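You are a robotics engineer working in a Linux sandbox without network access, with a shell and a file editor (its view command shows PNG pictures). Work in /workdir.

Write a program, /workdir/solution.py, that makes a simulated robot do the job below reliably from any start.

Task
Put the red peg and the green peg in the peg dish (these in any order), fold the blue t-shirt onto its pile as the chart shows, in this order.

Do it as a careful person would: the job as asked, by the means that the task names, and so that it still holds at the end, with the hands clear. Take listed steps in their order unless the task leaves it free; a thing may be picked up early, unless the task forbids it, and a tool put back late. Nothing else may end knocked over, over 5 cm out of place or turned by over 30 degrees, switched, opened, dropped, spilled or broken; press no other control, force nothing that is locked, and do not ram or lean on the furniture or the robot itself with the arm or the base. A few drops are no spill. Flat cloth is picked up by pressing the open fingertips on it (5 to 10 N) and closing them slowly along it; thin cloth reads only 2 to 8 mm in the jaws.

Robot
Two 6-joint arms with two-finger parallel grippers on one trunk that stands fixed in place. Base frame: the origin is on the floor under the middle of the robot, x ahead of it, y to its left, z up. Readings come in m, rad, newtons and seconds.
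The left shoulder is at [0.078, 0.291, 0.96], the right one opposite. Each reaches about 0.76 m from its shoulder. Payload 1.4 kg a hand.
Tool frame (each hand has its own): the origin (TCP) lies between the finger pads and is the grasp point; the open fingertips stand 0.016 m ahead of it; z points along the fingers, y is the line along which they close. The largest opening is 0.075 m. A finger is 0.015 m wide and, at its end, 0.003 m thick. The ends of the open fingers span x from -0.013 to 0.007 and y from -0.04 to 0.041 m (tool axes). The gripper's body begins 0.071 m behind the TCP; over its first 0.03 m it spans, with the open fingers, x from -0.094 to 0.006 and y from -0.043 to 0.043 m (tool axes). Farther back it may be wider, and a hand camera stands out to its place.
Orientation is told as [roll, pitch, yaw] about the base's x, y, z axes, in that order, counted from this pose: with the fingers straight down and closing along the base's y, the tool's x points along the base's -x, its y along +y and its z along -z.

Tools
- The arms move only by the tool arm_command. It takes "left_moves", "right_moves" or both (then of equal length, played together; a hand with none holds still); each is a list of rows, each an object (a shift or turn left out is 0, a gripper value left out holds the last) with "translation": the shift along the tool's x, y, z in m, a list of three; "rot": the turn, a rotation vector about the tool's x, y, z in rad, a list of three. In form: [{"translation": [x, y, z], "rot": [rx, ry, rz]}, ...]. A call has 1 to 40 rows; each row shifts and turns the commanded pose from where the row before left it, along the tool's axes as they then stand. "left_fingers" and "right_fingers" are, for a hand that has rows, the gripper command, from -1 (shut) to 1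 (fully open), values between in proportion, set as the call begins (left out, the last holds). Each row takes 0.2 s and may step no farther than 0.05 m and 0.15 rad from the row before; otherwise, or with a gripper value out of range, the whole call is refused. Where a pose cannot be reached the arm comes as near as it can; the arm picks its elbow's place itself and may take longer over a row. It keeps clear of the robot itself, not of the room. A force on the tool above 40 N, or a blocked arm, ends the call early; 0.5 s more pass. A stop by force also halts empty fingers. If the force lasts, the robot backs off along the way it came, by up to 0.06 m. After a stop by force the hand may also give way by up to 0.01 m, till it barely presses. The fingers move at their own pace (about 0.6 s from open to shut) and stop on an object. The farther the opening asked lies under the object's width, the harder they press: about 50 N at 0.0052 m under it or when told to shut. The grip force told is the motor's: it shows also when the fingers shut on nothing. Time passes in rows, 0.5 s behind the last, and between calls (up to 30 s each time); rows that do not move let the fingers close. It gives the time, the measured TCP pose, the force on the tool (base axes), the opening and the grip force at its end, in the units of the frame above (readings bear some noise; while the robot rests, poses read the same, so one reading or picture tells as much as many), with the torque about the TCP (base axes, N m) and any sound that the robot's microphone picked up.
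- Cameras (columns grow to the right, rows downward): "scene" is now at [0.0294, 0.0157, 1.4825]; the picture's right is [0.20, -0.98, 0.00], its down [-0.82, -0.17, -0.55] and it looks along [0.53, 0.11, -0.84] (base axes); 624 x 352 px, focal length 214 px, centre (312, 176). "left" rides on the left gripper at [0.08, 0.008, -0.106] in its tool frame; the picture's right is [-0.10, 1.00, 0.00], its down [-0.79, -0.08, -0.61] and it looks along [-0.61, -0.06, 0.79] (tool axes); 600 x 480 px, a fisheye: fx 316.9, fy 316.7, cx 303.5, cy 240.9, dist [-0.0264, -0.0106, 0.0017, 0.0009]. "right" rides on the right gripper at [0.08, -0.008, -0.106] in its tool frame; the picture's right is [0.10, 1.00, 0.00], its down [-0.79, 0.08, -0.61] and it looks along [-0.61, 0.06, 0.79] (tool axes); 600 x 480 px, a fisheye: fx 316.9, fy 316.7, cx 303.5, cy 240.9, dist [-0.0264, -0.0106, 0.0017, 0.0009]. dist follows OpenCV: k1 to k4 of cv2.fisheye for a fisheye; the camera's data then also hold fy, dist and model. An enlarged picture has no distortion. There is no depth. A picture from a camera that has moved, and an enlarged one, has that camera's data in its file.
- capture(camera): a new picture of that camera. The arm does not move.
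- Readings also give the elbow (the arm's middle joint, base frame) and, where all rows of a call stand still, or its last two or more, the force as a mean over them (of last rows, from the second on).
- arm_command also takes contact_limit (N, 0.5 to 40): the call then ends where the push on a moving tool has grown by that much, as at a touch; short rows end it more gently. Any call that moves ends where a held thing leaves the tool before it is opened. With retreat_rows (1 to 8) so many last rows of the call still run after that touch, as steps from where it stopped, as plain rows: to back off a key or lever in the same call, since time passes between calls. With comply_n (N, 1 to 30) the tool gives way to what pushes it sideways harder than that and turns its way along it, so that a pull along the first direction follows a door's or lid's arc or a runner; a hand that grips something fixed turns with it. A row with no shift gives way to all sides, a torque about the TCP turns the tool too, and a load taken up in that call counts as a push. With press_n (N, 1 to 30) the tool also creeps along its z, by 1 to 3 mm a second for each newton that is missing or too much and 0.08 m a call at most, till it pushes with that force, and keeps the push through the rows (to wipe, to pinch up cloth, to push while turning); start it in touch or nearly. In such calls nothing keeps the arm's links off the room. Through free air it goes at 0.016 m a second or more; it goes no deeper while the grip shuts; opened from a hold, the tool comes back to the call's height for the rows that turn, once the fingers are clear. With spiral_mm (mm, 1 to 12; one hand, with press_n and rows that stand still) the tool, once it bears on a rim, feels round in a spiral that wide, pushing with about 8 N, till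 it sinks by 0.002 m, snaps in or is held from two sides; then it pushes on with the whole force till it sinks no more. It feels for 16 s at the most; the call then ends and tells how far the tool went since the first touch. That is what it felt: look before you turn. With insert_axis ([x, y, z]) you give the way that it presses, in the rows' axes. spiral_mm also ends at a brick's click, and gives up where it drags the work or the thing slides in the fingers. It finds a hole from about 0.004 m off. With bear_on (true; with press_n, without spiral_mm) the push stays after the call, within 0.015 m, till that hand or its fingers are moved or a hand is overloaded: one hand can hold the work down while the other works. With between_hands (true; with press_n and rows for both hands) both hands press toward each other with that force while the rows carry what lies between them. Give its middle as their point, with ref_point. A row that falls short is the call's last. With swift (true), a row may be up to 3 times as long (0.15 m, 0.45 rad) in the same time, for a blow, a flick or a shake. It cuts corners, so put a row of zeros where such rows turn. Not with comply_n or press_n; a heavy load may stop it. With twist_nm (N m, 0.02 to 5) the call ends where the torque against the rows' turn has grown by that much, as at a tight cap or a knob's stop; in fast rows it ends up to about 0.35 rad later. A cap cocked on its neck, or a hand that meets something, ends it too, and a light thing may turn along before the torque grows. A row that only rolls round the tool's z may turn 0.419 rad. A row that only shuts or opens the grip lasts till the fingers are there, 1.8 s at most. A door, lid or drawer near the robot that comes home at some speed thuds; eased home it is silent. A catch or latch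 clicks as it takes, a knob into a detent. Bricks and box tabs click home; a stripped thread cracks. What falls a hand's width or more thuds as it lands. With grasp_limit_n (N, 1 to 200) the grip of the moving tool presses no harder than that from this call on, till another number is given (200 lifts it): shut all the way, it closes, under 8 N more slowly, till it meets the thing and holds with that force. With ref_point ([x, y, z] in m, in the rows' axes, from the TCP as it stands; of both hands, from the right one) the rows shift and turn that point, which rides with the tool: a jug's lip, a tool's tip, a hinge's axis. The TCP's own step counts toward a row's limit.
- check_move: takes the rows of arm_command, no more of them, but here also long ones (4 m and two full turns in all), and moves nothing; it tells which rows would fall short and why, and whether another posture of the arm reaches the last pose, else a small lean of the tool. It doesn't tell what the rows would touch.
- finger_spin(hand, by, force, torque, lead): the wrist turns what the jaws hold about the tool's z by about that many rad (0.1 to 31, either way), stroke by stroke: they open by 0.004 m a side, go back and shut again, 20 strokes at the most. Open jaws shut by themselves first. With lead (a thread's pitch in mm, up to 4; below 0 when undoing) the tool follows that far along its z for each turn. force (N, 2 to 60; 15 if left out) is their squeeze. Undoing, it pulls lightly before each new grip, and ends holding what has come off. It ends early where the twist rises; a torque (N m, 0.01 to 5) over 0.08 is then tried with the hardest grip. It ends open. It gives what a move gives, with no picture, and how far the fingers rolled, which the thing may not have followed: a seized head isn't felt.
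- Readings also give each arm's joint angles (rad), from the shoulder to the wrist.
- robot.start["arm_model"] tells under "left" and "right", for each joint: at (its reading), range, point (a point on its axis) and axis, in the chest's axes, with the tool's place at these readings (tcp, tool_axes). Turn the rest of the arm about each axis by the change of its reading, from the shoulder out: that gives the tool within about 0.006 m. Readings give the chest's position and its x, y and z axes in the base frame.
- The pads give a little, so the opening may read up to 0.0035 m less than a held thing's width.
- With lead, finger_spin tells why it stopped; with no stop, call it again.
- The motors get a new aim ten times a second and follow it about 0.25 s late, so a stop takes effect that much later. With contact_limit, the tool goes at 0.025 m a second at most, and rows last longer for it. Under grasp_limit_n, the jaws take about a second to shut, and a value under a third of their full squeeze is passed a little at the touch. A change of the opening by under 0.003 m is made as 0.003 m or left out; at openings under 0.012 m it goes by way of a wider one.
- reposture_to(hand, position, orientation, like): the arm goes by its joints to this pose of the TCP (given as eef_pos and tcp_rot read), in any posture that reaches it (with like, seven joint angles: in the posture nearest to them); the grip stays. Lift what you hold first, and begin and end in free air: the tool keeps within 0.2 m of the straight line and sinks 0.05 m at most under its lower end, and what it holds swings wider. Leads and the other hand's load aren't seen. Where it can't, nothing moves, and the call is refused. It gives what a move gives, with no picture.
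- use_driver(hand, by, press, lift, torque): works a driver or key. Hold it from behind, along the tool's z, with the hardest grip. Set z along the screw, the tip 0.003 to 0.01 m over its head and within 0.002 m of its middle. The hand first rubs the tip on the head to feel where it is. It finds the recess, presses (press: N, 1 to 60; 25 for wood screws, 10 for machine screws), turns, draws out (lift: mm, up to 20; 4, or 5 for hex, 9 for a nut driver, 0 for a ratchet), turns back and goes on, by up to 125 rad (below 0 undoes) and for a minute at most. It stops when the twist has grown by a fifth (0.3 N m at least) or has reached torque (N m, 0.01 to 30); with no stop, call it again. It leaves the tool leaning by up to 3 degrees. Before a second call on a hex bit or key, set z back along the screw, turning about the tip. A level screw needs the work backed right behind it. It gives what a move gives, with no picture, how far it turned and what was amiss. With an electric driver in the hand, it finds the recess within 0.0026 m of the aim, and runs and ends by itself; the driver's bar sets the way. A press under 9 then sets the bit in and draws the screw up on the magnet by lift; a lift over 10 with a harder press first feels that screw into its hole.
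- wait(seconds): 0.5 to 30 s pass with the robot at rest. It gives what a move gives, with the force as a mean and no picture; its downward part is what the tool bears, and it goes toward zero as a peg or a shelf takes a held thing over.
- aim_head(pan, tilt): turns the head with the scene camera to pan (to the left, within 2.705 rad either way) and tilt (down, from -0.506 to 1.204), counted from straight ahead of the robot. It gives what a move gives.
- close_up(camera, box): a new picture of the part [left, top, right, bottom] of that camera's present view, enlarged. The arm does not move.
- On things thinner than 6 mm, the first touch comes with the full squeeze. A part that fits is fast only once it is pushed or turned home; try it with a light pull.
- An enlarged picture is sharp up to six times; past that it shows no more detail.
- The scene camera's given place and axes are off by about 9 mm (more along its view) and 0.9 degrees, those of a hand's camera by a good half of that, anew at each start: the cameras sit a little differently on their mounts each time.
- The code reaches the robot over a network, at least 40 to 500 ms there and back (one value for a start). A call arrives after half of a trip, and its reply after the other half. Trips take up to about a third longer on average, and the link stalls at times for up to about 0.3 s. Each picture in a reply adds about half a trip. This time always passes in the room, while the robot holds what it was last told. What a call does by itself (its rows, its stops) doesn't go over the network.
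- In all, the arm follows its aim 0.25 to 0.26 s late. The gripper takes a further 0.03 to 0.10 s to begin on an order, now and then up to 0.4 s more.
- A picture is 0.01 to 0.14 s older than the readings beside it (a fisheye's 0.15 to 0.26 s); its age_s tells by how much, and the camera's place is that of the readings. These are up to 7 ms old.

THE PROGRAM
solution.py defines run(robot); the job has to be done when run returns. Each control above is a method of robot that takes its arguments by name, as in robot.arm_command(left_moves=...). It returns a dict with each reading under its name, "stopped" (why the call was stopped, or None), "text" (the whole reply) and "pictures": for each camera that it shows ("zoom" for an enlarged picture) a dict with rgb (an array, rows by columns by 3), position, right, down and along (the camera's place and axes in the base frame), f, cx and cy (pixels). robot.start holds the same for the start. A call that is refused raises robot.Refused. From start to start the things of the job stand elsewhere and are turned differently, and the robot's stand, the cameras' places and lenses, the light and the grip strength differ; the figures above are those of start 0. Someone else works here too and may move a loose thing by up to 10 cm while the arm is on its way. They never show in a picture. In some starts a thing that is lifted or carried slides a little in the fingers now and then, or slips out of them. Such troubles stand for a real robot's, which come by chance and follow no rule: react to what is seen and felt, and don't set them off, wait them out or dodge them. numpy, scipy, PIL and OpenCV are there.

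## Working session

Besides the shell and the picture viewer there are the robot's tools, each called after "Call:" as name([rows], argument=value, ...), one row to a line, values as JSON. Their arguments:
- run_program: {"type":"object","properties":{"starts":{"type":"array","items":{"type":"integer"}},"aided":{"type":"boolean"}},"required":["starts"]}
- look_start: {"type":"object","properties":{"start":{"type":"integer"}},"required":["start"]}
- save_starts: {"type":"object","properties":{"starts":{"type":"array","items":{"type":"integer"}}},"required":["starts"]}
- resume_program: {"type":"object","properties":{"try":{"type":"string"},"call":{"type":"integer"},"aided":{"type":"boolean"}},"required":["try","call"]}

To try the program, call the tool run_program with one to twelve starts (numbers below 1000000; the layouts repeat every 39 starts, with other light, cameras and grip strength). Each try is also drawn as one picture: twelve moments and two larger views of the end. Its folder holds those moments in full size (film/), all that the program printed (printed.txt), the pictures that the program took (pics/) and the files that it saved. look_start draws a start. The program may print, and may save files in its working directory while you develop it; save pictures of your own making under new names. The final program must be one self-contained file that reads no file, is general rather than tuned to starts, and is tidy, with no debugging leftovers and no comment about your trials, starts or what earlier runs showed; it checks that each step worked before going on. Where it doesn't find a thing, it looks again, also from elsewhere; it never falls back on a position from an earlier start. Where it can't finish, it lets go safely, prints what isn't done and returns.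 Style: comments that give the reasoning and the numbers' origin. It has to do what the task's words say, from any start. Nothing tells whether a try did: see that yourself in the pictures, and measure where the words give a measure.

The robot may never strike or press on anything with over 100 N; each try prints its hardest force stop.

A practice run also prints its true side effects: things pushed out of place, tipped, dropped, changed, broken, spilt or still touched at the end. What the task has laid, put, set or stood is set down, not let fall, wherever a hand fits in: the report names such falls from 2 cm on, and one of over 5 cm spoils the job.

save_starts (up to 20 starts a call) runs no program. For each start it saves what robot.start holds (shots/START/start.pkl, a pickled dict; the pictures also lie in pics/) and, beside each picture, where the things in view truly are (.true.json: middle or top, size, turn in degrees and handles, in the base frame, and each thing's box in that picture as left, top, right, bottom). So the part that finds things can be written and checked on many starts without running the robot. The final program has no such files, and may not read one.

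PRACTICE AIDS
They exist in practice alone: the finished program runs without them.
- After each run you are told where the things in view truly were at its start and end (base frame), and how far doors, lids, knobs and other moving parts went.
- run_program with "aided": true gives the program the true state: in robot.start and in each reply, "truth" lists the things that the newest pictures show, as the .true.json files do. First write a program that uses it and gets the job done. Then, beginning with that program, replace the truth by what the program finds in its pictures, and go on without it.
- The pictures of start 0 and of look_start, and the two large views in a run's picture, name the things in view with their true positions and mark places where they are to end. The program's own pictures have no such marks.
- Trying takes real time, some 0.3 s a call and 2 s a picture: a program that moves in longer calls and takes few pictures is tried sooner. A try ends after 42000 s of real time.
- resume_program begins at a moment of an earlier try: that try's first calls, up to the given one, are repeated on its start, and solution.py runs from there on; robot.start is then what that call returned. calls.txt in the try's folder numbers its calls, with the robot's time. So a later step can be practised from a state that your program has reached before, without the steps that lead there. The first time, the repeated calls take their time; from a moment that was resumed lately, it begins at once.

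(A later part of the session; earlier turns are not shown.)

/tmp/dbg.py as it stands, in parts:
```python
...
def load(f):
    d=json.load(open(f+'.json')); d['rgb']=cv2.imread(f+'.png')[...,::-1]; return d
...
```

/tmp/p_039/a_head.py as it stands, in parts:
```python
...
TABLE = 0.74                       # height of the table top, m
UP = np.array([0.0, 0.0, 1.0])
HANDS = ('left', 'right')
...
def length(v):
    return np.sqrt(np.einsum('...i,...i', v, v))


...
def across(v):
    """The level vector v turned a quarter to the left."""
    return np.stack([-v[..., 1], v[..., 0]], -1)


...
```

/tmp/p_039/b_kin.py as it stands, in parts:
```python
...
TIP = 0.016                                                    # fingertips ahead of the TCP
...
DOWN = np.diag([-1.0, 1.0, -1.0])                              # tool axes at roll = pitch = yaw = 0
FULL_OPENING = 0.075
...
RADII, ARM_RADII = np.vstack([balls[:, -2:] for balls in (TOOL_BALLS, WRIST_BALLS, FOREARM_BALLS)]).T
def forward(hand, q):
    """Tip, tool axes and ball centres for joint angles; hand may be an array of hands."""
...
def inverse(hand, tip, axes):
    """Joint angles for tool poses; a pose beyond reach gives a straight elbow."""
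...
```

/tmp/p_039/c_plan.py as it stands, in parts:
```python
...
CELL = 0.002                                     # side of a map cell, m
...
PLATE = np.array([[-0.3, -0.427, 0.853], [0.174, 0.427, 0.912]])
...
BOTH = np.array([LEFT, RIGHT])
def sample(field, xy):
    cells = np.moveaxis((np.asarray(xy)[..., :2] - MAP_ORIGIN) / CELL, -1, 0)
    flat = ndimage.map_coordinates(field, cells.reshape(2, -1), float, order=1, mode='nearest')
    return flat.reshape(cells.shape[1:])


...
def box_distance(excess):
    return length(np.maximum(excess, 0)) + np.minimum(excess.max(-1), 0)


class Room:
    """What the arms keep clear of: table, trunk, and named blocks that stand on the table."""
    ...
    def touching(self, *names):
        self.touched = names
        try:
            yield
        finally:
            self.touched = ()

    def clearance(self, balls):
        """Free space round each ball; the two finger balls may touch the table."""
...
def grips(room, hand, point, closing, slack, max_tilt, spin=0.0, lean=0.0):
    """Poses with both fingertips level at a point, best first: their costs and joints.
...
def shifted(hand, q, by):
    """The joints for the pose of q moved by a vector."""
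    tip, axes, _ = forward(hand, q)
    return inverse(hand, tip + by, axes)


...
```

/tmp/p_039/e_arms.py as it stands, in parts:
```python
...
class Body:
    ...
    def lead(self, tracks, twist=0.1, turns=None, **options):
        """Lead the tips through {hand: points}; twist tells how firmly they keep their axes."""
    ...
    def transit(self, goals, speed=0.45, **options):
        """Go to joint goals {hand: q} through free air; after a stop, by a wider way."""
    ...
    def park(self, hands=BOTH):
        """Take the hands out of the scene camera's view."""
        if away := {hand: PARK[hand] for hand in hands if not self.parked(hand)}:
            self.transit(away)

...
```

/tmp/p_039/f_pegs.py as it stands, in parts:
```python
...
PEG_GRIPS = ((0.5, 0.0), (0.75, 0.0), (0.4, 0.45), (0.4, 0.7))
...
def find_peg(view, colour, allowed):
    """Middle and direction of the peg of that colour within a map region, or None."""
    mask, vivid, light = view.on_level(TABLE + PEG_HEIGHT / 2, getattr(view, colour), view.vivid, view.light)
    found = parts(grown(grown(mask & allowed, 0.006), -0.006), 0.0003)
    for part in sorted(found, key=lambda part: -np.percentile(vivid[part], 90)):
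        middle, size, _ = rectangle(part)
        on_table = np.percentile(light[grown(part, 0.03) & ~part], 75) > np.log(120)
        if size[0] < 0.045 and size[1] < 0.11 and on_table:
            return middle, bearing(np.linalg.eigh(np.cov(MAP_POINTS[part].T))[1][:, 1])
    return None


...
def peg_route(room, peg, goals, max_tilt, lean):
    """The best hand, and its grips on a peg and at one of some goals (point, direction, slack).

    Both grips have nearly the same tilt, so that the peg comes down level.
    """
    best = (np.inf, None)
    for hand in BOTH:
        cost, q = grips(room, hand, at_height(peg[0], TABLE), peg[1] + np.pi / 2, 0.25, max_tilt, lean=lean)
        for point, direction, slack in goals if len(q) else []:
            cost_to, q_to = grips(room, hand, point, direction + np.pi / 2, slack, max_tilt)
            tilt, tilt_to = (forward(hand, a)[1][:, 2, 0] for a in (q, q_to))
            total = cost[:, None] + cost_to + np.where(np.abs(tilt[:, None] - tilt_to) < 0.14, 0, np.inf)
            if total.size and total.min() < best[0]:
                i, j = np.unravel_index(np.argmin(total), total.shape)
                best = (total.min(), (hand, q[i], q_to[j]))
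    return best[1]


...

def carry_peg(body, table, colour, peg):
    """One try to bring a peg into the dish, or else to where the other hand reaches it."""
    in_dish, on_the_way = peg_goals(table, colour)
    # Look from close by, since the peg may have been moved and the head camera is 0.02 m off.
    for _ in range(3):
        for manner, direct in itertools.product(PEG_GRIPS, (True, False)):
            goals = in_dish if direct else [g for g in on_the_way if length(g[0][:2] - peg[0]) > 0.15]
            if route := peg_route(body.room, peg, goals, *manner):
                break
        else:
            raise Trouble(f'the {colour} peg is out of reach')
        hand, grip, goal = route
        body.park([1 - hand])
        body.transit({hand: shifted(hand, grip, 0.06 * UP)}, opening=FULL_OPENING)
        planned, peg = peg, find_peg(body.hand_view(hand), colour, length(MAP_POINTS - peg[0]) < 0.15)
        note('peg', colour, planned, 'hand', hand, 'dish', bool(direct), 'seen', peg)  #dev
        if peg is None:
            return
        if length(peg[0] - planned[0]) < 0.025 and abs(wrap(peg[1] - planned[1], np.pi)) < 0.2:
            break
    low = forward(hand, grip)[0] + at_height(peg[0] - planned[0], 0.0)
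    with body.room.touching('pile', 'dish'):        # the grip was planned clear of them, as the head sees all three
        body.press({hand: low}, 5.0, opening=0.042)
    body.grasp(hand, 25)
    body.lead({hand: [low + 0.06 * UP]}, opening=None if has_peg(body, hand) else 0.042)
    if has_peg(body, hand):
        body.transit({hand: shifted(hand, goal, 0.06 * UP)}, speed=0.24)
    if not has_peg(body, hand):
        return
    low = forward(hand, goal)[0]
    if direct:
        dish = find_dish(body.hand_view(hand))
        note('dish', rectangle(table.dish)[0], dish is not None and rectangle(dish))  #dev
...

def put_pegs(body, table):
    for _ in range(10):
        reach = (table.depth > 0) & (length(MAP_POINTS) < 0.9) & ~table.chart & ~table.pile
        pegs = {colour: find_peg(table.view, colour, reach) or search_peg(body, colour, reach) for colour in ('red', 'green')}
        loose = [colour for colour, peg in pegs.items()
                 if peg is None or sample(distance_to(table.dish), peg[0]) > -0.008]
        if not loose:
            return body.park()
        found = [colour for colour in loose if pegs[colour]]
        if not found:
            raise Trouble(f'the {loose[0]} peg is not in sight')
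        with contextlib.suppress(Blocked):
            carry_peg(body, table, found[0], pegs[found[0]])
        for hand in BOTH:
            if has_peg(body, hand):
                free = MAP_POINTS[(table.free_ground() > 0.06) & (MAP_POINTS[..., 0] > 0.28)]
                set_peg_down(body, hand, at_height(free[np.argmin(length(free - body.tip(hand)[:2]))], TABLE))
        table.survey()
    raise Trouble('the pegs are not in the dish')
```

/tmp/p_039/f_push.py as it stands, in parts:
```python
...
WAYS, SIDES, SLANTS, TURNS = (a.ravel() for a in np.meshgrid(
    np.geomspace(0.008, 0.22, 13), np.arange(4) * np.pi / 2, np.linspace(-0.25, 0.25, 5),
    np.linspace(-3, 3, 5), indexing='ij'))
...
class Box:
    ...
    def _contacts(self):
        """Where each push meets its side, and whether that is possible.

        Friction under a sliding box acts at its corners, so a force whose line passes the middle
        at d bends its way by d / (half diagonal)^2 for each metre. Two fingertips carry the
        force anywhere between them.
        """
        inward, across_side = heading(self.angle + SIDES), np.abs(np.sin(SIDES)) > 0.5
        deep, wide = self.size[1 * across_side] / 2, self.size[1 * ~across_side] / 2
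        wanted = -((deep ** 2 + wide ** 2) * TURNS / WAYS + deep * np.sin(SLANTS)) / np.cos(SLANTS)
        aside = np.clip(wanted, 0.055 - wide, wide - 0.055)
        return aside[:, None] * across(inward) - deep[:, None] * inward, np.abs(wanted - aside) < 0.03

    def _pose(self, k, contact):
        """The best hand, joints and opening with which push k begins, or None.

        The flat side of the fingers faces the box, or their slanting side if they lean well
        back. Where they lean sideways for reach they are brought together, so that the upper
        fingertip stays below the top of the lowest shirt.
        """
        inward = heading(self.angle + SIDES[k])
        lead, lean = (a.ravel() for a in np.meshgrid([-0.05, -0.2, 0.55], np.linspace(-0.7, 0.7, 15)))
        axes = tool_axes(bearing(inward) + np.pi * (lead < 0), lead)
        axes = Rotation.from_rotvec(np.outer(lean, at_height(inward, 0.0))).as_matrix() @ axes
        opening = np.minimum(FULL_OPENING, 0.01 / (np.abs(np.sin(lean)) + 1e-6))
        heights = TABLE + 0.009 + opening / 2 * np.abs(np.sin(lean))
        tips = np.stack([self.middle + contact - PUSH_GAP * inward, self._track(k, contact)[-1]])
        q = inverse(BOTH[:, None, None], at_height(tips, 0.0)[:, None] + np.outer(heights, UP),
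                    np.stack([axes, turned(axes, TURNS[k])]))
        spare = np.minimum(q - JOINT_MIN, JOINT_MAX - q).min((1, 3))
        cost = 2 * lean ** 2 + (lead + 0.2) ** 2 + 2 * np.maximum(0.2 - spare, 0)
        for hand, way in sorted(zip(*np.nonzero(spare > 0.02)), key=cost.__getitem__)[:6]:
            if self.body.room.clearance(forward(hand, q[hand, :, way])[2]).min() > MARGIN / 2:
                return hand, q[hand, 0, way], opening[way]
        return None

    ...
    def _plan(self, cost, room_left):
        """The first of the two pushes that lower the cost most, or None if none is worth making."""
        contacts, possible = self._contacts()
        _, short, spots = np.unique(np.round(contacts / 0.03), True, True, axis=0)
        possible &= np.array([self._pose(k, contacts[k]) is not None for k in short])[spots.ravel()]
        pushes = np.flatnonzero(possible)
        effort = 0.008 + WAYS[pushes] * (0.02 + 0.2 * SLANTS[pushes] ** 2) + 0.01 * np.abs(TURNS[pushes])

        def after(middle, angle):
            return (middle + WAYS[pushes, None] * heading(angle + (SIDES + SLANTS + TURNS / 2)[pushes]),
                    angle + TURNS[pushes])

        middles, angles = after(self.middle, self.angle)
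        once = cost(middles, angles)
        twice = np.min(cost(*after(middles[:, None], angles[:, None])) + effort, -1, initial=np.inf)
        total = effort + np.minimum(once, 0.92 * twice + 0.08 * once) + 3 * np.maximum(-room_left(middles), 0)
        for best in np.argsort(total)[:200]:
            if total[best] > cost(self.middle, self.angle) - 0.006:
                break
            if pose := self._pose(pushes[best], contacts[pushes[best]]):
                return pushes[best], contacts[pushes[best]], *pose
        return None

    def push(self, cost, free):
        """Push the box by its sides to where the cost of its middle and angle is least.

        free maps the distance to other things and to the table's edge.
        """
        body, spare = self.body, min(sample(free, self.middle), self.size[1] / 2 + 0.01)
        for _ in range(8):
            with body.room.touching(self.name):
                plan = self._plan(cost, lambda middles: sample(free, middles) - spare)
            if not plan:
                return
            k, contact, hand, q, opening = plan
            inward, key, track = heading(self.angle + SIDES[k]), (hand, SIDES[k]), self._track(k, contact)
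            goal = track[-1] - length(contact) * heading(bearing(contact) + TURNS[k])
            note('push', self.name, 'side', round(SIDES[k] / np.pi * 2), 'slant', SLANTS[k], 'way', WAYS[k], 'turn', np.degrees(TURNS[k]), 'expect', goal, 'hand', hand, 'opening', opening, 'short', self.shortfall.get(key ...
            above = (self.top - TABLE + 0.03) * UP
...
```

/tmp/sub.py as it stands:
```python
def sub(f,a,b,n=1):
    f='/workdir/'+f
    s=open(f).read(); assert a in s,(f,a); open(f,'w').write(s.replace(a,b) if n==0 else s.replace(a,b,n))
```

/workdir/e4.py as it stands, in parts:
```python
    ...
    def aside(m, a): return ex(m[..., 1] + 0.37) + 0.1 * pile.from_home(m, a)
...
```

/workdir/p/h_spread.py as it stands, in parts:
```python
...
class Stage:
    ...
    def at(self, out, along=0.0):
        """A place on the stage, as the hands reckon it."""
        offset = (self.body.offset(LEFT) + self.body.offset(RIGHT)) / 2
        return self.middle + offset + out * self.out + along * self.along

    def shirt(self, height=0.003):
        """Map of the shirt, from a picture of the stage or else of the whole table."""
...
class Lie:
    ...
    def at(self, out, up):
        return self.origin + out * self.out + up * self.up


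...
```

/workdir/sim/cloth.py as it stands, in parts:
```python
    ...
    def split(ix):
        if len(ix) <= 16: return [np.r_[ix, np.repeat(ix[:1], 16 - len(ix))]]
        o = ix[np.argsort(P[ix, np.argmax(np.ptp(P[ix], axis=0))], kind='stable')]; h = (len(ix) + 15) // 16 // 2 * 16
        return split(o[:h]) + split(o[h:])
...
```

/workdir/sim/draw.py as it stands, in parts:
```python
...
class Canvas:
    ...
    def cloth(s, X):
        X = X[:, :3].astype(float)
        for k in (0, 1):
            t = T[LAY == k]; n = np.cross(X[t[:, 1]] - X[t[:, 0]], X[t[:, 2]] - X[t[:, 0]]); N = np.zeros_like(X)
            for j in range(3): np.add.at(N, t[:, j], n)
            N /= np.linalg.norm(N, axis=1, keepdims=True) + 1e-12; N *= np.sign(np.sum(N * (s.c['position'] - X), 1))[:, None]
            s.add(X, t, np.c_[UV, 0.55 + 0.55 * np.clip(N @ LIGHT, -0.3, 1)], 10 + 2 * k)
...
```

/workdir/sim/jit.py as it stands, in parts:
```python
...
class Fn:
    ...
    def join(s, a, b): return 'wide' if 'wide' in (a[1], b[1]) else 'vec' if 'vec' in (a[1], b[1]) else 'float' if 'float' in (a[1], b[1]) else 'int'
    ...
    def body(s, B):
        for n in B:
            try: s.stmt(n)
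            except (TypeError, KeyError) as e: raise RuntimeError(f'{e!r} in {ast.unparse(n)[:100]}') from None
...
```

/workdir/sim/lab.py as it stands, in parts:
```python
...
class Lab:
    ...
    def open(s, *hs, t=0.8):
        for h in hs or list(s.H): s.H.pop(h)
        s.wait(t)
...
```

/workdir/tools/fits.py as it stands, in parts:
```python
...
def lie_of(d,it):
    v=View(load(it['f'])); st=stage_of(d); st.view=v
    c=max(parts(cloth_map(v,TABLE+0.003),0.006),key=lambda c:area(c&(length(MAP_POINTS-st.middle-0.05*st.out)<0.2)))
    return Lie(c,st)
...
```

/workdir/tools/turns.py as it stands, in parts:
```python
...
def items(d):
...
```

```bash
cd /workdir; cat > /tmp/ed3.py <<'EOF'
from sub import sub
f='p/f_push.py'
sub(f,'''        return aside[:, None] * across(inward) - deep[:, None] * inward, np.abs(wanted - aside) < 0.03
''','''        possible = (np.abs(wanted - aside) < 0.03) & ((SLANTS == 0) | (self.name == 'pile'))     # the dish is too smooth for a slant
        return aside[:, None] * across(inward) - deep[:, None] * inward, possible
''')
sub(f,'''        fingertip stays below the top of the lowest shirt.
''','''        fingertip stays below the top of the lowest shirt; so they steer it for 0.1 m at the most.
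''')
sub(f,"np.nonzero(spare > 0.02)","np.nonzero((spare > 0.02) & ((opening > 0.06) | (WAYS[k] < 0.1)))")
sub(f,'''        for _ in range(8):
            with body.room.touching(self.name):''','''        for _ in range(10):
            with body.room.touching(self.name):''')
sub(f,"np.argsort(total)[:200]","np.argsort(total)[:400]")
p='p/f_pegs.py'
sub(p,"size[1] < 0.11","size[1] < 0.14")
sub(p,'''    """The best hand, and its grips on a peg and at one of some goals (point, direction, slack).

    Both grips have nearly the same tilt, so that the peg comes down level.
    """
    best = (np.inf, None)
''','''    """The least cost, and for it the hand and its grips on a peg and at one of some goals (point, direction, slack).

    Both grips have nearly the same tilt, so that the peg comes down level.
    """
    best = (np.inf, None)
''')
sub(p,'''                best = (total.min(), (hand, q[i], q_to[j]))
    return best[1]
''','''                best = (total.min(), (hand, q[i], q_to[j]))
    return best
''')
sub(p,'''def carry_peg(body, table, colour, peg):
    """One try to bring a peg into the dish, or else to where the other hand reaches it."""''','''def carry_peg(body, table, colour, peg, detour):
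    """One try to bring a peg into the dish, or at the cost of a detour to where the other hand reaches it."""''')
sub(p,'''        for manner, direct in itertools.product(PEG_GRIPS, (True, False)):
            goals = in_dish if direct else [g for g in on_the_way if length(g[0][:2] - peg[0]) > 0.15]
            if route := peg_route(body.room, peg, goals, *manner):
                break
        else:
''','''        spots = [goal for goal in on_the_way if length(goal[0][:2] - peg[0]) > 0.15]
        for manner in PEG_GRIPS:
            routes = [peg_route(body.room, peg, goals, *manner) for goals in (in_dish, spots)]
            direct = routes[0][0] < routes[1][0] + detour
            if route := routes[not direct][1]:
                break
        else:
''')
sub(p,'''def put_pegs(body, table):
    for _ in range(10):
''','''def put_pegs(body, table):
    tried = set()
    for _ in range(10):
''')
sub(p,'''            carry_peg(body, table, found[0], pegs[found[0]])
''','''            # A change of hands is better than a grip at full stretch, but one change is enough.
            carry_peg(body, table, found[0], pegs[found[0]], 100 if found[0] in tried else 2.5)
        tried.add(found[0])
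''')
EOF
PYTHONPATH=/tmp python /tmp/ed3.py; sed -i 's/for k in (.look.,.tell./for k in ("look","tell"/' tools/dry.py
cat > /tmp/lies.py <<'EOF'
import sys; sys.path.insert(0,'/workdir/tools')
from fits import *
import turns
for d in sys.argv[1:]:
    its=[i for i in items(d) if i['tag']=='lie']; out=[]
    for k,it in enumerate(its):
        if k+1<len(its) and its[k+1]['t']==it['t']: continue
        l=lie_of(d,it); ch=np.sum(sample(l.cloth.astype(float), l.at(0.082, np.arange(-0.1, 0.5, CELL)[:, None]))) * CELL
        old=re.search(r'(sideways|hem far|mess)',it['more']).group(1)
        if old=='sideways': out.append(f"{it['t']:.0f}:{'S' if l.sideways else 'x'}{ch:.2f}{'U' if l.face_up else 'D'}{'*' if l.flat else ''}")
        else: out.append('|')
    print(d[-8:],' '.join(out))
EOF
python /tmp/lies.py keep/039_start{79,80,81,84,85,90,94,96,105,112}; sed -n 1,200p keep/039_start110/log.txt | grep -v "lag mm" | cut -c1-400 | head -70
```

```text
_start79 | 153:S0.42D 174:x0.33U | 280:S0.40U 346:S0.39U 369:S0.42D 391:S0.41U 413:S0.42D
_start80 | 147:S0.39U 167:S0.38D 187:S0.42U | 270:x0.30D | |
_start81 | 161:S0.40U 181:S0.41D*
_start84 | 201:x0.34U 222:S0.42D 242:S0.40U 263:S0.38D 284:S0.41U 342:x0.32U 362:S0.36D | |
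_start85 | 125:S0.42D | 193:S0.40D 317:S0.41D 342:S0.40U 366:S0.41D*
_start90 | | 179:S0.40U 201:S0.41D 223:S0.40U 246:S0.41D 268:S0.41U 332:S0.40U* | 419:S0.41D
_start94 | | 160:S0.40U 179:S0.41D 200:S0.41U* 220:S0.41D* 236:S0.41D* 250:S0.41D* 270:S0.41U* 290:S0.41D* 310:x0.41D 331:S0.40U | 430:S0.40U 451:S0.41D 472:S0.41U 492:S0.41D*
_start96 | 157:S0.40D 176:S0.38U 196:S0.42U | 269:S0.40U 288:S0.41D* 306:S0.42U 325:S0.48U* 347:S0.42U
start105 | | 141:S0.39U 158:S0.41D* | 246:S0.38U 263:S0.40D 282:S0.38U 299:S0.42U | 367:x0.31U 384:x0.35D 402:S0.36D 420:x0.34D 439:S0.36U
start112 | 162:S0.36U 184:S0.40D 206:S0.39U* | 316:S0.37D 338:S0.40U 361:S0.40D 384:S0.40U 406:S0.41D
   # mount 0 [ 2.306 -0.648 -8.015]
   # mount 1 [-2.828 -6.758 -2.867]
   # transit fault 0.0
  1 t=2.5 cpu 0.2 real 9 arm_command left_moves=7 right_moves=7 swift=True
      l p=[0.159 0.471 1.038] F=[0.1, -1.1, -2.0] w=0.0751
      r p=[ 0.158 -0.471  1.04 ] F=[1.7, -1.7, 1.1] w=0.0751
  2 t=4.0 cpu 0.0 real 5 aim_head pan=0.0 tilt=1.0
  3 t=None cpu 0.0 real 3 capture camera=scene
   # transit fault 0.0
  4 t=9.7 cpu 2.2 real 17 arm_command left_moves=9 swift=True
      l p=[0.297 0.203 0.927] F=[0.0, 0.1, 1.9] w=0.0751
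  5 t=None cpu 0.0 real 6 capture camera=left
   # transit fault 0.0007
  6 t=12.9 cpu 0.9 real 10 arm_command left_moves=4 left_fingers=1.0 swift=True
      l p=[0.208 0.188 0.818] F=[-0.6, 0.9, 1.9] w=0.0751
  7 t=None cpu 0.0 real 4 capture camera=left
   # peg red (array([0.203, 0.191]), np.float64(2.274096881141256)) hand 0 dish False seen (array([0.21 , 0.217]), np.float64(2.248820310672721))
   # transit fault 0.0008
  8 t=15.6 cpu 0.7 real 8 arm_command left_moves=2 left_fingers=1.0 swift=True
      l p=[0.212 0.213 0.818] F=[2.5, -1.9, -1.6] w=0.0751
  9 t=None cpu 0.0 real 4 capture camera=left
   # peg red (array([0.21 , 0.217]), np.float64(2.248820310672721)) hand 0 dish False seen (array([0.21 , 0.215]), np.float64(2.252505559990994))
   # press fault 0.0024
 10 t=18.6 cpu 0.3 real 8 arm_command left_moves=6 left_fingers=0.12
      l p=[0.215 0.209 0.762] F=[-1.3, 1.4, 8.8] w=0.0422
 11 t=20.9 cpu 0.0 real 9 arm_command left_moves=1 left_fingers=-1.0 grasp_limit_n=25
      l p=[0.211 0.207 0.761] F=[-1.4, -0.5, 6.5] w=0.0148
 12 t=22.1 cpu 0.0 real 7 arm_command left_moves=1 left_fingers=-1.0 grasp_limit_n=25
      l p=[0.211 0.207 0.761] F=[-2.5, -1.1, 7.4] w=0.0148
   # lead fault 0.0013
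 13 t=23.4 cpu 0.0 real 7 arm_command left_moves=2
      l p=[0.221 0.206 0.815] F=[-0.2, 0.5, -1.1] w=0.0148
   # transit fault 0.0003
 14 t=26.0 cpu 0.1 real 13 arm_command left_moves=8
      l p=[0.355 0.143 0.82 ] F=[-2.2, 1.0, 1.6] w=0.0148
   # press fault 0.002
 15 t=27.9 cpu 0.0 real 10 arm_command left_moves=5
      l p=[0.361 0.142 0.761] F=[-3.6, 1.4, 7.1] w=0.0148
 16 t=29.8 cpu 0.0 real 7 arm_command left_moves=3 left_fingers=-0.15 grasp_limit_n=200
      l p=[0.361 0.142 0.761] F=[1.0, 0.6, 7.3] w=0.0318
   # lead fault 0.0004
 17 t=31.2 cpu 0.0 real 4 arm_command left_moves=2
      l p=[0.359 0.142 0.817] F=[0.7, -0.1, -1.1] w=0.0318
   # transit fault 0.0
 18 t=33.4 cpu 0.1 real 7 arm_command left_moves=6 swift=True
      l p=[0.16  0.474 1.041] F=[0.7, 0.5, 1.9] w=0.0318
 19 t=None cpu 0.0 real 2 capture camera=scene
   # transit fault 0.0
 20 t=37.7 cpu 0.9 real 10 arm_command left_moves=9 swift=True
      l p=[0.299 0.203 0.928] F=[-0.2, 0.9, 1.7] w=0.0318
 21 t=None cpu 0.0 real 3 capture camera=left
   # transit fault 0.0
 22 t=41.1 cpu 0.8 real 9 arm_command left_moves=6 left_fingers=1.0 swift=True
      l p=[0.347 0.119 0.818] F=[-4.2, 3.2, 0.3] w=0.0744
 23 t=None cpu 0.0 real 3 capture camera=left
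   # mount 0 [ 4.014  0.021 -7.109]
   # peg red (array([0.348, 0.119]), np.float64(-3.1083418326195122)) hand 0 dish True seen (array([0.355, 0.141]), np.float64(-3.137432950589251))
   # press fault 0.001
 24 t=43.9 cpu 0.3 real 24 arm_command left_moves=5 left_fingers=0.12
      l p=[0.355 0.14  0.756] F=[-0.1, -0.8, 10.1] w=0.0414
 25 t=46.3 cpu 0.0 real 17 arm_command left_moves=1 left_fingers=-1.0 grasp_limit_n=25
      l p=[0.354 0.142 0.756] F=[-0.6, 1.1, 6.2] w=0.0144
 26 t=47.4 cpu 0.0 real 6 arm_command left_moves=1 left_fingers=-1.0 grasp_limit_n=25
      l p=[0.355 0.142 0.756] F=[-1.8, 0.0, 7.0] w=0.0144
   # lead fault 0.0005
 27 t=48.8 cpu 0.0 real 7 arm_command left_moves=2
      l p=[0.358 0.139 0.817] F=[1.3, -1.1, -1.3] w=0.0144
   # transit fault 0.0
 28 t=51.0 cpu 0.1 real 10 arm_command left_moves=6
      l p=[0.366 0.336 0.824] F=[0.4, -0.4, 1.3] w=0.0144
```

```bash
cd /workdir; grep -v "lag mm" keep/039_start110/log.txt | cut -c1-700 | sed -n 86,135p; cat p/b_kin.py
```

```text
 35 t=63.0 cpu 0.9 real 10 arm_command left_moves=9 swift=True
      l p=[0.3   0.203 0.926] F=[-0.1, 1.5, 1.1] w=0.0322
 36 t=None cpu 0.0 real 3 capture camera=left
   # transit fault 0.0016
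 37 t=67.4 cpu 0.9 real 10 arm_command left_moves=10 left_fingers=1.0 swift=True
      l p=[0.21  0.061 0.855] F=[0.5, -0.3, -1.0] w=0.0751
      !! left hand out of reach, approached as far as the arm can: row 10 (row 10: the arm would meet the robot's body; short by 0.008 m and 0.07 rad)
      !! stopped in row 10 (left hand): the arm was blocked (arm near the robot's body); the commanded pose is now the measured one
 38 t=68.6 cpu 0.0 real 4 reposture_to hand=left position=[0.2098, 0.061, 0.8554] orientation=[0.192, 0.478, 0.714]
   # transit fault 0.0007
 39 t=70.6 cpu 0.1 real 5 arm_command left_moves=5 left_fingers=1.0 swift=True
      l p=[0.208 0.04  0.821] F=[1.7, -1.4, -1.0] w=0.0751
      !! left hand out of reach, approached as far as the arm can: row 5 (row 5: the arm would meet the robot's body; short by 0.026 m and 0.175 rad)
 40 t=71.7 cpu 0.0 real 3 reposture_to hand=left position=[0.208, 0.0399, 0.8208] orientation=[0.492, 0.244, 1.304]
   # transit fault 0.0
 41 t=73.4 cpu 0.1 real 4 arm_command left_moves=3 left_fingers=1.0 swift=True
      l p=[0.205 0.04  0.818] F=[2.9, -2.1, -1.9] w=0.0751
      !! left hand out of reach, approached as far as the arm can: row 3 (row 3: the arm would meet the robot's body; short by 0.025 m and 0.087 rad)
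   # transit fault 0.0008
 42 t=76.2 cpu 0.1 real 6 arm_command left_moves=7 swift=True
      l p=[0.155 0.472 1.042] F=[0.1, -0.8, -2.8] w=0.0751
 43 t=None cpu 0.0 real 2 capture camera=scene
   # transit fault 0.0
 44 t=80.4 cpu 0.9 real 9 arm_command left_moves=9 swift=True
      l p=[0.295 0.203 0.93 ] F=[-1.7, 0.7, 0.4] w=0.0751
 45 t=None cpu 0.0 real 3 capture camera=left
   # transit fault 0.0016
 46 t=84.8 cpu 0.9 real 11 arm_command left_moves=10 left_fingers=1.0 swift=True
      l p=[0.206 0.049 0.844] F=[0.8, -0.9, 0.7] w=0.0751
      !! left hand out of reach, approached as far as the arm can: row 10 (row 10: the arm would meet the robot's body; short by 0.027 m and 0.227 rad)
 47 t=86.0 cpu 0.0 real 3 reposture_to hand=left position=[0.2063, 0.0488, 0.8444] orientation=[0.295, 0.403, 0.944]
   # transit fault 0.0006
 48 t=87.6 cpu 0.1 real 4 arm_command left_moves=3 left_fingers=1.0 swift=True
      l p=[0.206 0.041 0.818] F=[3.0, -0.6, -0.5] w=0.0751
      !! left hand out of reach, approached as far as the arm can: row 3 (row 3: the arm would meet the robot's body; short by 0.024 m and 0.087 rad)
 49 t=88.8 cpu 0.0 real 3 reposture_to hand=left position=[0.2057, 0.0406, 0.8175] orientation=[0.472, 0.361, 1.168]
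   # transit fault 0.0
 50 t=90.3 cpu 0.1 real 5 arm_command left_moves=3 left_fingers=1.0 swift=True
      l p=[0.206 0.039 0.818] F=[2.0, -0.8, -0.9] w=0.0751
      !! left hand out of reach, approached as far as the arm can: row 3 (row 3: the arm would meet the robot's body; short by 0.024 m and 0.105 rad)
 51 t=91.4 cpu 0.0 real 3 reposture_to hand=left position=[0.2061, 0.0393, 0.8178] orientation=[0.485, 0.349, 1.204]
   # transit fault 0.0007
 52 t=93.8 cpu 0.1 real 6 arm_command left_moves=7 swift=True
      l p=[0.161 0.471 1.037] F=[1.3, -0.5, -1.3] w=0.0751
 53 t=None cpu 0.0 real 2 capture camera=scene
   # transit fault 0.0
 54 t=98.1 cpu 0.9 real 9 arm_command left_moves=9 swift=True
      l p=[0.3   0.202 0.928] F=[0.0, 1.0, 1.1] w=0.0751
 55 t=None cpu 0.0 real 3 capture camera=left
   # transit fault 0.0016
# ---------------------------------------------------------------- kinematics
# The lengths and ranges are those of robot.start["arm_model"], in closed form: a waist,
# three parallel pitch joints, a sideways lean and a roll whose axis misses the fingers.
# All places of a hand in this program are those of its tip, the middle between the fingertips.
SIDE = np.array([1.0, -1.0])
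WAIST = np.array([[0.06, 0.3, 0.96], [0.06, -0.3, 0.96]])
SHOULDER, UPPER_ARM, FOREARM, WRIST, ELBOW_ZERO = 0.02, 0.264, 0.2523, 0.0739, 0.2401
TIP = 0.016                                                    # fingertips ahead of the TCP
WRIST_TO_TIP = np.array([0.044, 0.0, 0.1664 + TIP])
# The ranges less 0.06 rad for corrections; the elbow also stays 0.3 rad short of straight.
JOINT_MIN = np.array([-2.52, -1.47, ELBOW_ZERO + 0.3, -1.47, 0.1, -2.0])
JOINT_MAX = np.array([2.95, 2.0, 2.99, 1.47, 3.04, 2.0])
STIFFNESS = np.array([80.0, 80.0, 80.0, 10.0, 10.0, 10.0])    # N m/rad, torque over lag
DOWN = np.diag([-1.0, 1.0, -1.0])                              # tool axes at roll = pitch = yaw = 0
FULL_OPENING = 0.075
# Balls that cover an arm: a place, the radius toward the room (below zero if it does not count
# there), and that toward the other arm, which also covers what check_move keeps apart.
# First fingers, body, wrist and hand camera, as x, y, z in tool axes.
TOOL_BALLS = np.array(
    [[0, 0, 0, 0.014, 0.022], [-0.008, 0, -0.025, 0.025, 0.031], [-0.025, 0, -0.05, 0.035, 0.032]]
    + [[x, side * y, z, *radii] for side in SIDE for x, y, z, *radii in (
        [-0.078, 0.028, -0.085, 0.022, 0.022], [-0.044, 0.028, -0.085, 0.022, 0.022],
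        [-0.01, 0.028, -0.085, 0.022, 0.022], [-0.114, 0.075, -0.073, -0.03, -0.008])]
    + [[-0.044, 0, -0.125, 0.034, 0.034], [-0.044, 0, -0.166, 0.038, 0.038],
       [0.08, 0, -0.106, 0.018, 0.022], [0.035, 0, -0.12, 0.018, 0.018]]) - [0, 0, TIP, 0, 0]
# Then the wrist's motor and the forearm, along and across their links.
WRIST_BALLS = np.array([[-0.023, -0.083, -0.03, 0.028], [0.027, -0.076, -0.03, 0.028]])
FOREARM_BALLS = np.array([[0, 0, 0.04, 0.052], [0.063, 0, 0.04, 0.042], [0.126, 0, 0.04, 0.036],
                          [0.189, 0, 0.04, 0.036], [0.252, 0, 0.04, 0.049], [0.041, -0.063, -0.03, 0.069]])
RADII, ARM_RADII = np.vstack([balls[:, -2:] for balls in (TOOL_BALLS, WRIST_BALLS, FOREARM_BALLS)]).T


def forward(hand, q):
    """Tip, tool axes and ball centres for joint angles; hand may be an array of hands."""
    side = SIDE[hand][..., None]
    waist, shoulder, elbow, pitch, lean, roll = np.moveaxis(q, -1, 0)[..., None]
    out = at_height(heading(-(side * waist)[..., 0]), 0.0)

    def link(angle):
        return np.sin(angle) * out + np.cos(angle) * UP

    pitch, lean, roll = shoulder + elbow + pitch, side * (lean - np.pi / 2), -side * roll
    first = WAIST[hand] + SHOULDER * out + UPPER_ARM * link(shoulder)
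    forearm = [link(shoulder + elbow - ELBOW_ZERO + turn) for turn in (0, np.pi / 2)]
    ahead, aside, back = link(pitch), at_height(across(out), 0.0), link(pitch + np.pi / 2)
    z = np.cos(lean) * ahead + np.sin(lean) * aside
    y = np.cos(lean) * aside - np.sin(lean) * ahead
    axes = np.stack([np.cos(roll) * back + np.sin(roll) * y,
                     np.cos(roll) * y - np.sin(roll) * back, z], -1)
    wrist = first + FOREARM * forearm[0] + WRIST * ahead
    tip = wrist + axes @ WRIST_TO_TIP
    balls = np.concatenate([tip[..., None, :] + TOOL_BALLS[:, :3] @ np.swapaxes(axes, -1, -2),
                            wrist[..., None, :] + WRIST_BALLS[:, :2] @ np.stack([z, back], -2),
                            first[..., None, :] + FOREARM_BALLS[:, :2] @ np.stack(forearm, -2)], -2)
    return tip, axes, balls


def inverse(hand, tip, axes):
    """Joint angles for tool poses; a pose beyond reach gives a straight elbow."""
    side, wrist = SIDE[hand], tip - axes @ WRIST_TO_TIP - WAIST[hand]
    azimuth, x, z = bearing(wrist), axes[..., 0], axes[..., 2]
    out = at_height(heading(azimuth), 0.0)
    pitch = wrap(np.arctan2(np.sum(z * out, -1), z[..., 2]) - 2.0) + 2.0
    lean = np.arcsin(np.clip(np.sum(z * np.cross(UP, out), -1), -1, 1))
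    back = np.cos(pitch)[..., None] * out - np.sin(pitch)[..., None] * UP
    roll = np.arctan2(np.sum(x * np.cross(z, back), -1), np.sum(x * back, -1))
    far = length(wrist[..., :2]) - SHOULDER - WRIST * np.sin(pitch)
    high = wrist[..., 2] - WRIST * np.cos(pitch)
    bend = np.arccos(np.clip((far ** 2 + high ** 2 - UPPER_ARM ** 2 - FOREARM ** 2)
                             / (2 * UPPER_ARM * FOREARM), -1, 1))
    shoulder = np.arctan2(far, high) - np.arctan2(FOREARM * np.sin(bend),
                                                  UPPER_ARM + FOREARM * np.cos(bend))
    elbow = bend + ELBOW_ZERO
    return np.stack([-side * azimuth, shoulder, elbow, pitch - shoulder - elbow,
                     np.pi / 2 + side * lean, -side * roll], -1)


def tool_axes(yaw, tilt):
    """Fingers down, closing across the direction yaw, their tips tilted toward it."""
    yaw, tilt = np.broadcast_arrays(yaw, tilt)
    toward = at_height(heading(yaw), 0.0)
    y = np.cross(UP, toward)
    z = np.sin(tilt)[..., None] * toward - np.cos(tilt)[..., None] * UP
    return np.stack([np.cross(y, z), y, z], -1)


def turned(axes, angle):
    return Rotation.from_rotvec(angle * UP).as_matrix() @ axes


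def leaned(axes, lean):
    """Tool axes turned so that the wrist moves toward a level vector, by its length in rad."""
    return Rotation.from_rotvec(at_height(across(lean), 0.0)).as_matrix() @ axes


def pressing(hand, q, force):
    """The joint command that makes the soft arm at q push straight down with that force."""
    probes = forward(hand, q + 1e-4 * np.vstack([np.zeros(6), np.eye(6)]))[0][:, 2]
    return q - force * (probes[1:] - probes[0]) / 1e-4 / STIFFNESS
```

```bash
cd /workdir; cat > /tmp/pl.py <<'EOF'
import sys,re,glob; sys.path.insert(0,'/workdir/tools'); import prog, numpy as np
G={}; prog.use(G,'y'); globals().update({k:v for k,v in G.items() if not k.startswith('__')})
np.set_printoptions(precision=3,suppress=True,linewidth=200)
seen=set()
for f in glob.glob('/workdir/keep/*/log.txt'):
    L=open(f).read().split('\n')
    for k,l in enumerate(L):
        m=re.search(r'reposture_to hand=(\w+) position=(\[.*?\]) orientation=(\[.*?\])',l)
        if m and any("robot's body" in x for x in L[k-5:k]):
            h=HANDS.index(m.group(1)); p=np.array(eval(m.group(2))); ax=Rotation.from_euler('xyz',eval(m.group(3))).as_matrix()@DOWN
            key=(h,*p.round(2))
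            if key in seen: continue
            seen.add(key)
            q=inverse(h,p+TIP*ax[:,2],ax); b=forward(h,q)[2]
            d=box_distance(np.abs(b - PLATE.mean(0)) - np.ptp(PLATE, axis=0) / 2)
            o=np.argsort(d-ARM_RADII)[:3]; print(f.split('/')[-2],h,p,'room',(d-RADII).min().round(3),np.argmin(d-RADII),'arm',o,(d-ARM_RADII)[o])
EOF
python /tmp/pl.py | head -30
```

```text
039_start96 1 [ 0.21  -0.091  0.82 ] room 0.015 9 arm [9 1 0] [0.015 0.018 0.027]
039_start110 0 [0.21  0.061 0.855] room 0.022 0 arm [0 1 2] [0.014 0.022 0.044]
039_start110 0 [0.208 0.04  0.821] room 0.025 1 arm [1 0 2] [0.019 0.025 0.034]
039_start110 0 [0.206 0.049 0.844] room 0.019 0 arm [0 1 5] [0.011 0.017 0.036]
039_start110 0 [0.206 0.04  0.854] room 0.018 0 arm [0 1 2] [0.01  0.019 0.04 ]
039_start110 0 [0.206 0.041 0.856] room 0.018 0 arm [0 1 2] [0.01  0.018 0.039]
039_start81 1 [0.258 0.224 0.763] room 0.015 13 arm [13 14  5] [0.011 0.016 0.025]
039_start81 0 [0.408 0.23  0.758] room 0.159 13 arm [13 14 18] [0.155 0.191 0.198]
```

```bash
cd /workdir; cat > /tmp/ed4.py <<'EOF'
from sub import sub
p='p/f_pegs.py'
sub(p,'''        hand, grip, goal = route
        body.park([1 - hand])
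        body.transit({hand: shifted(hand, grip, 0.06 * UP)}, opening=FULL_OPENING)
''','''        (hand, grip, goal), above = route, np.array([0.075 * manner[1], 0.0, 0.06])     # out from under the trunk
        body.park([1 - hand])
        body.transit({hand: shifted(hand, grip, above)}, opening=FULL_OPENING)
''')
sub(p,"body.lead({hand: [low + 0.06 * UP]}, opening=None","body.lead({hand: [low + above]}, opening=None")
EOF
PYTHONPATH=/tmp python /tmp/ed4.py; cat /tmp/e_peg.py; ./build.sh /tmp/e_peg.py; (time timeout 500 ./emu.sh 0 32 1 7) 2>&1 | tail -40
```

```text
def main(robot):
    body = Body(robot); table = Table(body); put_pegs(body, table); note('ALL DONE')
0 t=57 awake 0 calls 44 real 23 [(16.5, 'peg let go -0 mm up'), (50.9, 'peg let go 2 mm up')] pegs [22, 17] 
1 t=42 awake 0 calls 32 real 16 [(17.8, 'peg let go 0 mm up'), (36.6, 'peg let go -2 mm up')] pegs [19, 19] 
32 t=127 awake 0 calls 109 real 48 [(18.1, 'peg let go -3 mm up'), (28.4, 'pinch missed')] pegs [22, 394] y", line 1966, in run
    try: main(Spy(robot))
         ~~~~^^^^^^^^^^^^
  File "solution.py", line 1983, in main
    body = Body(robot); table = Table(body); put_pegs(body, table); note('ALL DONE')
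                                             ~~~~~~~~^^^^^^^^^^^^^
  File "solution.py", line 957, in put_pegs
    raise Trouble('the pegs are not in the dish')
Trouble: the pegs are not in the dish


7 t=54 awake 0 calls 44 real 15 [(14.6, 'peg let go 0 mm up'), (48.1, 'peg let go 2 mm up')] pegs [22, 19] 

real	1m3.787s
user	1m41.512s
sys	0m4.904s
```

```bash
cd /workdir; ls sim; d=$(ls -d sim/*32* /tmp/*emu*32* 2>/dev/null | head -3); echo $d; grep -n "log.txt\|chdir\|makedirs" sim/emu.py | head
```

```text
cal.py
cloth.py
draw.py
emu.py
frozen.py
gaps2.pkl
heap.npy
heap0.npy
heap1.npy
heap2.npy
heap3.npy
jit.py
kern.src
lab.py
layouts.pkl
mkheap.py
t1.py
t10.py
t2.py
t3.py
t4.py
t5.py
t6.py
t7.py
t8.py
t9.py

192:        out = os.environ.get('OUT', f'/tmp/emu/{n}'); os.system(f'rm -rf {out}; mkdir -p {out}'); os.chdir(out); t = time.time()
194:        log = open('log.txt').read() if os.path.exists('log.txt') else ''
```

```bash
cd /workdir; grep -v "lag mm\|fault" /tmp/emu/32/log.txt | cut -c1-220 | sed -n 20,75p
```

```text
      l p=[0.218 0.185 0.815] F=[-1.7, -2.1, 0.9] w=0.016
 10 t=15.1 cpu 0.1 real 1 arm_command left_moves=19
      l p=[0.367 0.375 0.823] F=[-0.2, -0.3, 0.7] w=0.016
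 11 t=None cpu 0.0 real 0 capture camera=left
   # dish [0.387 0.371] (array([0.384, 0.388]), array([0.124, 0.135]), np.float64(1.6162196975288032))
 12 t=16.9 cpu 0.3 real 0 arm_command left_moves=4
      l p=[0.364 0.394 0.76 ] F=[1.0, -0.9, -2.5] w=0.016
 13 t=17.8 cpu 0.0 real 0 arm_command left_moves=1
      l p=[0.365 0.398 0.757] F=[-1.2, 1.8, 4.1] w=0.016
 14 t=19.1 cpu 0.0 real 0 arm_command left_moves=3 left_fingers=-0.15 grasp_limit_n=200
      l p=[0.365 0.398 0.757] F=[0.3, 2.0, 1.5] w=0.032
 15 t=20.2 cpu 0.0 real 0 arm_command left_moves=2
      l p=[0.362 0.392 0.819] F=[-0.7, 1.2, -2.5] w=0.032
 16 t=21.7 cpu 0.1 real 0 arm_command left_moves=4 swift=True
      l p=[0.164 0.469 1.034] F=[-2.0, -1.1, -3.4] w=0.032
 17 t=None cpu 0.0 real 0 capture camera=scene
 18 t=24.1 cpu 1.5 real 1 arm_command left_moves=7 left_fingers=1.0 swift=True
      l p=[0.241 0.038 0.827] F=[1.2, 0.6, 0.7] w=0.075
 19 t=None cpu 0.0 real 0 capture camera=left
   # mount 0 [-1.083  3.912 -2.258]
   # peg green (array([0.197, 0.04 ]), np.float64(1.2858325003672932)) hand 0 dish True seen (array([0.202, 0.036]), np.float64(1.2092961275337233))
 20 t=26.1 cpu 0.3 real 0 arm_command left_moves=5 left_fingers=0.12
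      l p=[0.217 0.039 0.756] F=[-0.7, -1.0, 1.0] w=0.042
 21 t=27.2 cpu 0.0 real 0 arm_command left_moves=2 left_fingers=0.12
      l p=[0.221 0.04  0.752] F=[0.2, -0.6, 1.3] w=0.042
 22 t=28.1 cpu 0.0 real 0 arm_command left_moves=1 left_fingers=0.12
      l p=[0.224 0.039 0.752] F=[2.4, -0.8, 4.4] w=0.042
 23 t=29.0 cpu 0.0 real 0 arm_command left_moves=1 left_fingers=-1.0 grasp_limit_n=25
      l p=[0.224 0.039 0.752] F=[-1.7, -1.2, 5.2] w=0.0
 24 t=29.9 cpu 0.0 real 0 arm_command left_moves=1 left_fingers=-1.0 grasp_limit_n=25
      l p=[0.224 0.039 0.752] F=[-2.8, 0.8, 4.8] w=0.0
 25 t=31.2 cpu 0.0 real 0 arm_command left_moves=3 left_fingers=0.12
      l p=[0.242 0.036 0.821] F=[-0.5, 0.3, 1.9] w=0.042
 26 t=33.3 cpu 0.1 real 0 arm_command left_moves=7 swift=True
      l p=[0.163 0.472 1.036] F=[-1.0, 0.8, 1.8] w=0.042
 27 t=None cpu 0.0 real 0 capture camera=scene
 28 t=35.7 cpu 1.3 real 0 arm_command left_moves=7 left_fingers=1.0 swift=True
      l p=[0.24  0.038 0.827] F=[1.9, -0.4, -1.9] w=0.075
 29 t=None cpu 0.0 real 0 capture camera=left
   # mount 0 [-1.122  3.945 -2.323]
   # peg green (array([0.197, 0.04 ]), np.float64(1.2896332477041248)) hand 0 dish True seen (array([0.202, 0.036]), np.float64(1.2082226015481792))
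 30 t=37.7 cpu 0.3 real 0 arm_command left_moves=5 left_fingers=0.12
      l p=[0.217 0.039 0.755] F=[-0.9, 1.4, 0.1] w=0.042
 31 t=38.8 cpu 0.0 real 0 arm_command left_moves=2 left_fingers=0.12
      l p=[0.222 0.039 0.752] F=[-0.9, 0.5, 3.5] w=0.042
 32 t=39.7 cpu 0.0 real 0 arm_command left_moves=1 left_fingers=0.12
      l p=[0.224 0.038 0.752] F=[-0.6, 2.2, 2.5] w=0.042
 33 t=40.6 cpu 0.0 real 0 arm_command left_moves=1 left_fingers=-1.0 grasp_limit_n=25
      l p=[0.225 0.038 0.752] F=[0.3, -2.6, 3.9] w=0.0
 34 t=41.5 cpu 0.0 real 0 arm_command left_moves=1 left_fingers=-1.0 grasp_limit_n=25
      l p=[0.225 0.038 0.752] F=[-1.8, -0.3, 4.9] w=0.0
 35 t=42.6 cpu 0.0 real 0 arm_command left_moves=2 left_fingers=0.12
      l p=[0.242 0.037 0.821] F=[-1.2, 1.7, 2.1] w=0.042
 36 t=44.7 cpu 0.1 real 0 arm_command left_moves=7 swift=True
      l p=[0.163 0.473 1.037] F=[-0.7, -3.5, -1.0] w=0.042
 37 t=None cpu 0.0 real 0 capture camera=scene
```

```bash
cd /workdir; cat > /tmp/pl2.py <<'EOF'
import sys,re,glob,pickle; sys.path.insert(0,'/workdir/tools'); import prog, numpy as np
G={}; prog.use(G,'y'); globals().update({k:v for k,v in G.items() if not k.startswith('__')})
np.set_printoptions(precision=3,suppress=True,linewidth=200)
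r=Room()
for x in (0.18,0.19,0.2,0.21):
  for lean in (0,0.45,0.7,0.85):
    o=[]
    for h in BOTH:
        c,q=grips(r,h,np.array([x,0.04,TABLE]),1.25+np.pi/2,0.25,0.4,lean=lean)
        if len(c):
            t,a,b=forward(h,q[0]); f=r.clearance(b); o.append(f'h{h} cost {c[0]:.2f} free {f.min():.3f} ball {f.argmin()} z {a[:,2]} y {a[:,1]}')
    print(x,lean,o)
L=pickle.load(open('/workdir/sim/layouts.pkl','rb'))
print(L[32].keys()); print(sorted((round(min(p[0] for p in l['pegs']),3),n) for n,l in (L.items() if isinstance(L,dict) else enumerate(L)))[:8]); print(L[32]['pegs'])
EOF
python /tmp/pl2.py
```

```text
0.18 0 []
0.18 0.45 ['h0 cost 0.65 free 0.014 ball 5 z [-0.483 -0.126 -0.867] y [-0.819  0.415  0.396]', 'h1 cost 0.53 free 0.012 ball 5 z [-0.462 -0.062 -0.885] y [-0.805  0.447  0.389]']
0.18 0.7 ['h0 cost 0.17 free 0.024 ball 2 z [-0.644 -0.    -0.765] y [-0.726  0.315  0.611]', 'h1 cost 0.03 free 0.026 ball 2 z [-0.626  0.066 -0.777] y [-0.726  0.315  0.611]']
0.18 0.85 ['h0 cost 0.11 free 0.031 ball 2 z [-0.764 -0.066 -0.642] y [ 0.626 -0.315 -0.713]', 'h1 cost 0.15 free 0.022 ball 2 z [-0.715  0.131 -0.686] y [-0.626  0.315  0.713]']
0.19 0 []
0.19 0.45 ['h0 cost 0.34 free 0.022 ball 5 z [-0.478 -0.128 -0.869] y [-0.832  0.382  0.402]', 'h1 cost 0.17 free 0.019 ball 5 z [-0.456 -0.065 -0.888] y [-0.844  0.349  0.408]']
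0.19 0.7 ['h0 cost 0.08 free 0.025 ball 7 z [-0.659 -0.066 -0.749] y [ 0.726 -0.315 -0.611]', 'h1 cost 0.03 free 0.026 ball 2 z [-0.626  0.066 -0.777] y [-0.726  0.315  0.611]']
0.19 0.85 ['h0 cost 0.17 free 0.030 ball 2 z [-0.77  -0.133 -0.624] y [ 0.633 -0.281 -0.721]', 'h1 cost 0.20 free 0.023 ball 2 z [-0.692  0.196 -0.695] y [-0.626  0.315  0.713]']
0.2 0 ['h0 cost 6.39 free 0.007 ball 13 z [-0.202 -0.487 -0.85 ] y [-0.924  0.382 -0.   ]']
0.2 0.45 ['h0 cost 0.24 free 0.027 ball 2 z [-0.458 -0.064 -0.887] y [-0.832  0.382  0.402]', 'h1 cost 0.00 free 0.027 ball 5 z [-0.435  0.    -0.9  ] y [-0.855  0.315  0.413]']
0.2 0.7 ['h0 cost 0.06 free 0.030 ball 7 z [-0.644 -0.    -0.765] y [ 0.726 -0.315 -0.611]', 'h1 cost 0.05 free 0.026 ball 2 z [-0.626  0.066 -0.777] y [-0.726  0.315  0.611]']
0.2 0.85 ['h0 cost 0.25 free 0.030 ball 2 z [-0.77  -0.133 -0.624] y [ 0.633 -0.281 -0.721]', 'h1 cost 0.20 free 0.023 ball 2 z [-0.692  0.196 -0.695] y [-0.626  0.315  0.713]']
0.21 0 ['h0 cost 1.94 free 0.007 ball 13 z [-0.107 -0.323 -0.94 ] y [-0.949  0.315 -0.   ]', 'h1 cost 1.61 free 0.007 ball 13 z [-0.107 -0.323 -0.94 ] y [-0.949  0.315  0.   ]']
0.21 0.45 ['h0 cost 0.18 free 0.023 ball 10 z [-0.462 -0.134 -0.877] y [ 0.873 -0.247 -0.422]', 'h1 cost 0.00 free 0.030 ball 2 z [-0.435  0.    -0.9  ] y [-0.855  0.315  0.413]']
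0.21 0.7 ['h0 cost 0.07 free 0.034 ball 2 z [-0.644 -0.    -0.765] y [ 0.726 -0.315 -0.611]', 'h1 cost 0.08 free 0.027 ball 2 z [-0.605  0.131 -0.786] y [-0.726  0.315  0.611]']
0.21 0.85 ['h0 cost 0.32 free 0.030 ball 2 z [-0.77  -0.133 -0.624] y [ 0.633 -0.281 -0.721]', 'h1 cost 0.20 free 0.023 ball 2 z [-0.692  0.196 -0.695] y [-0.626  0.315  0.713]']
dict_keys(['front', 'dish', 'pile', 'heap', 'pegs', 'chart'])
[(np.float64(0.189), 32), (np.float64(0.206), 18), (np.float64(0.22), 8), (np.float64(0.221), 12), (np.float64(0.222), 33), (np.float64(0.229), 29), (np.float64(0.238), 23), (np.float64(0.239), 11)]
[[np.float64(0.206447035074234), np.float64(0.19481173157691956), np.float64(2.2736492699022737)], [np.float64(0.188554048538208), np.float64(0.03517566993832588), np.float64(1.141862373074524)]]
```

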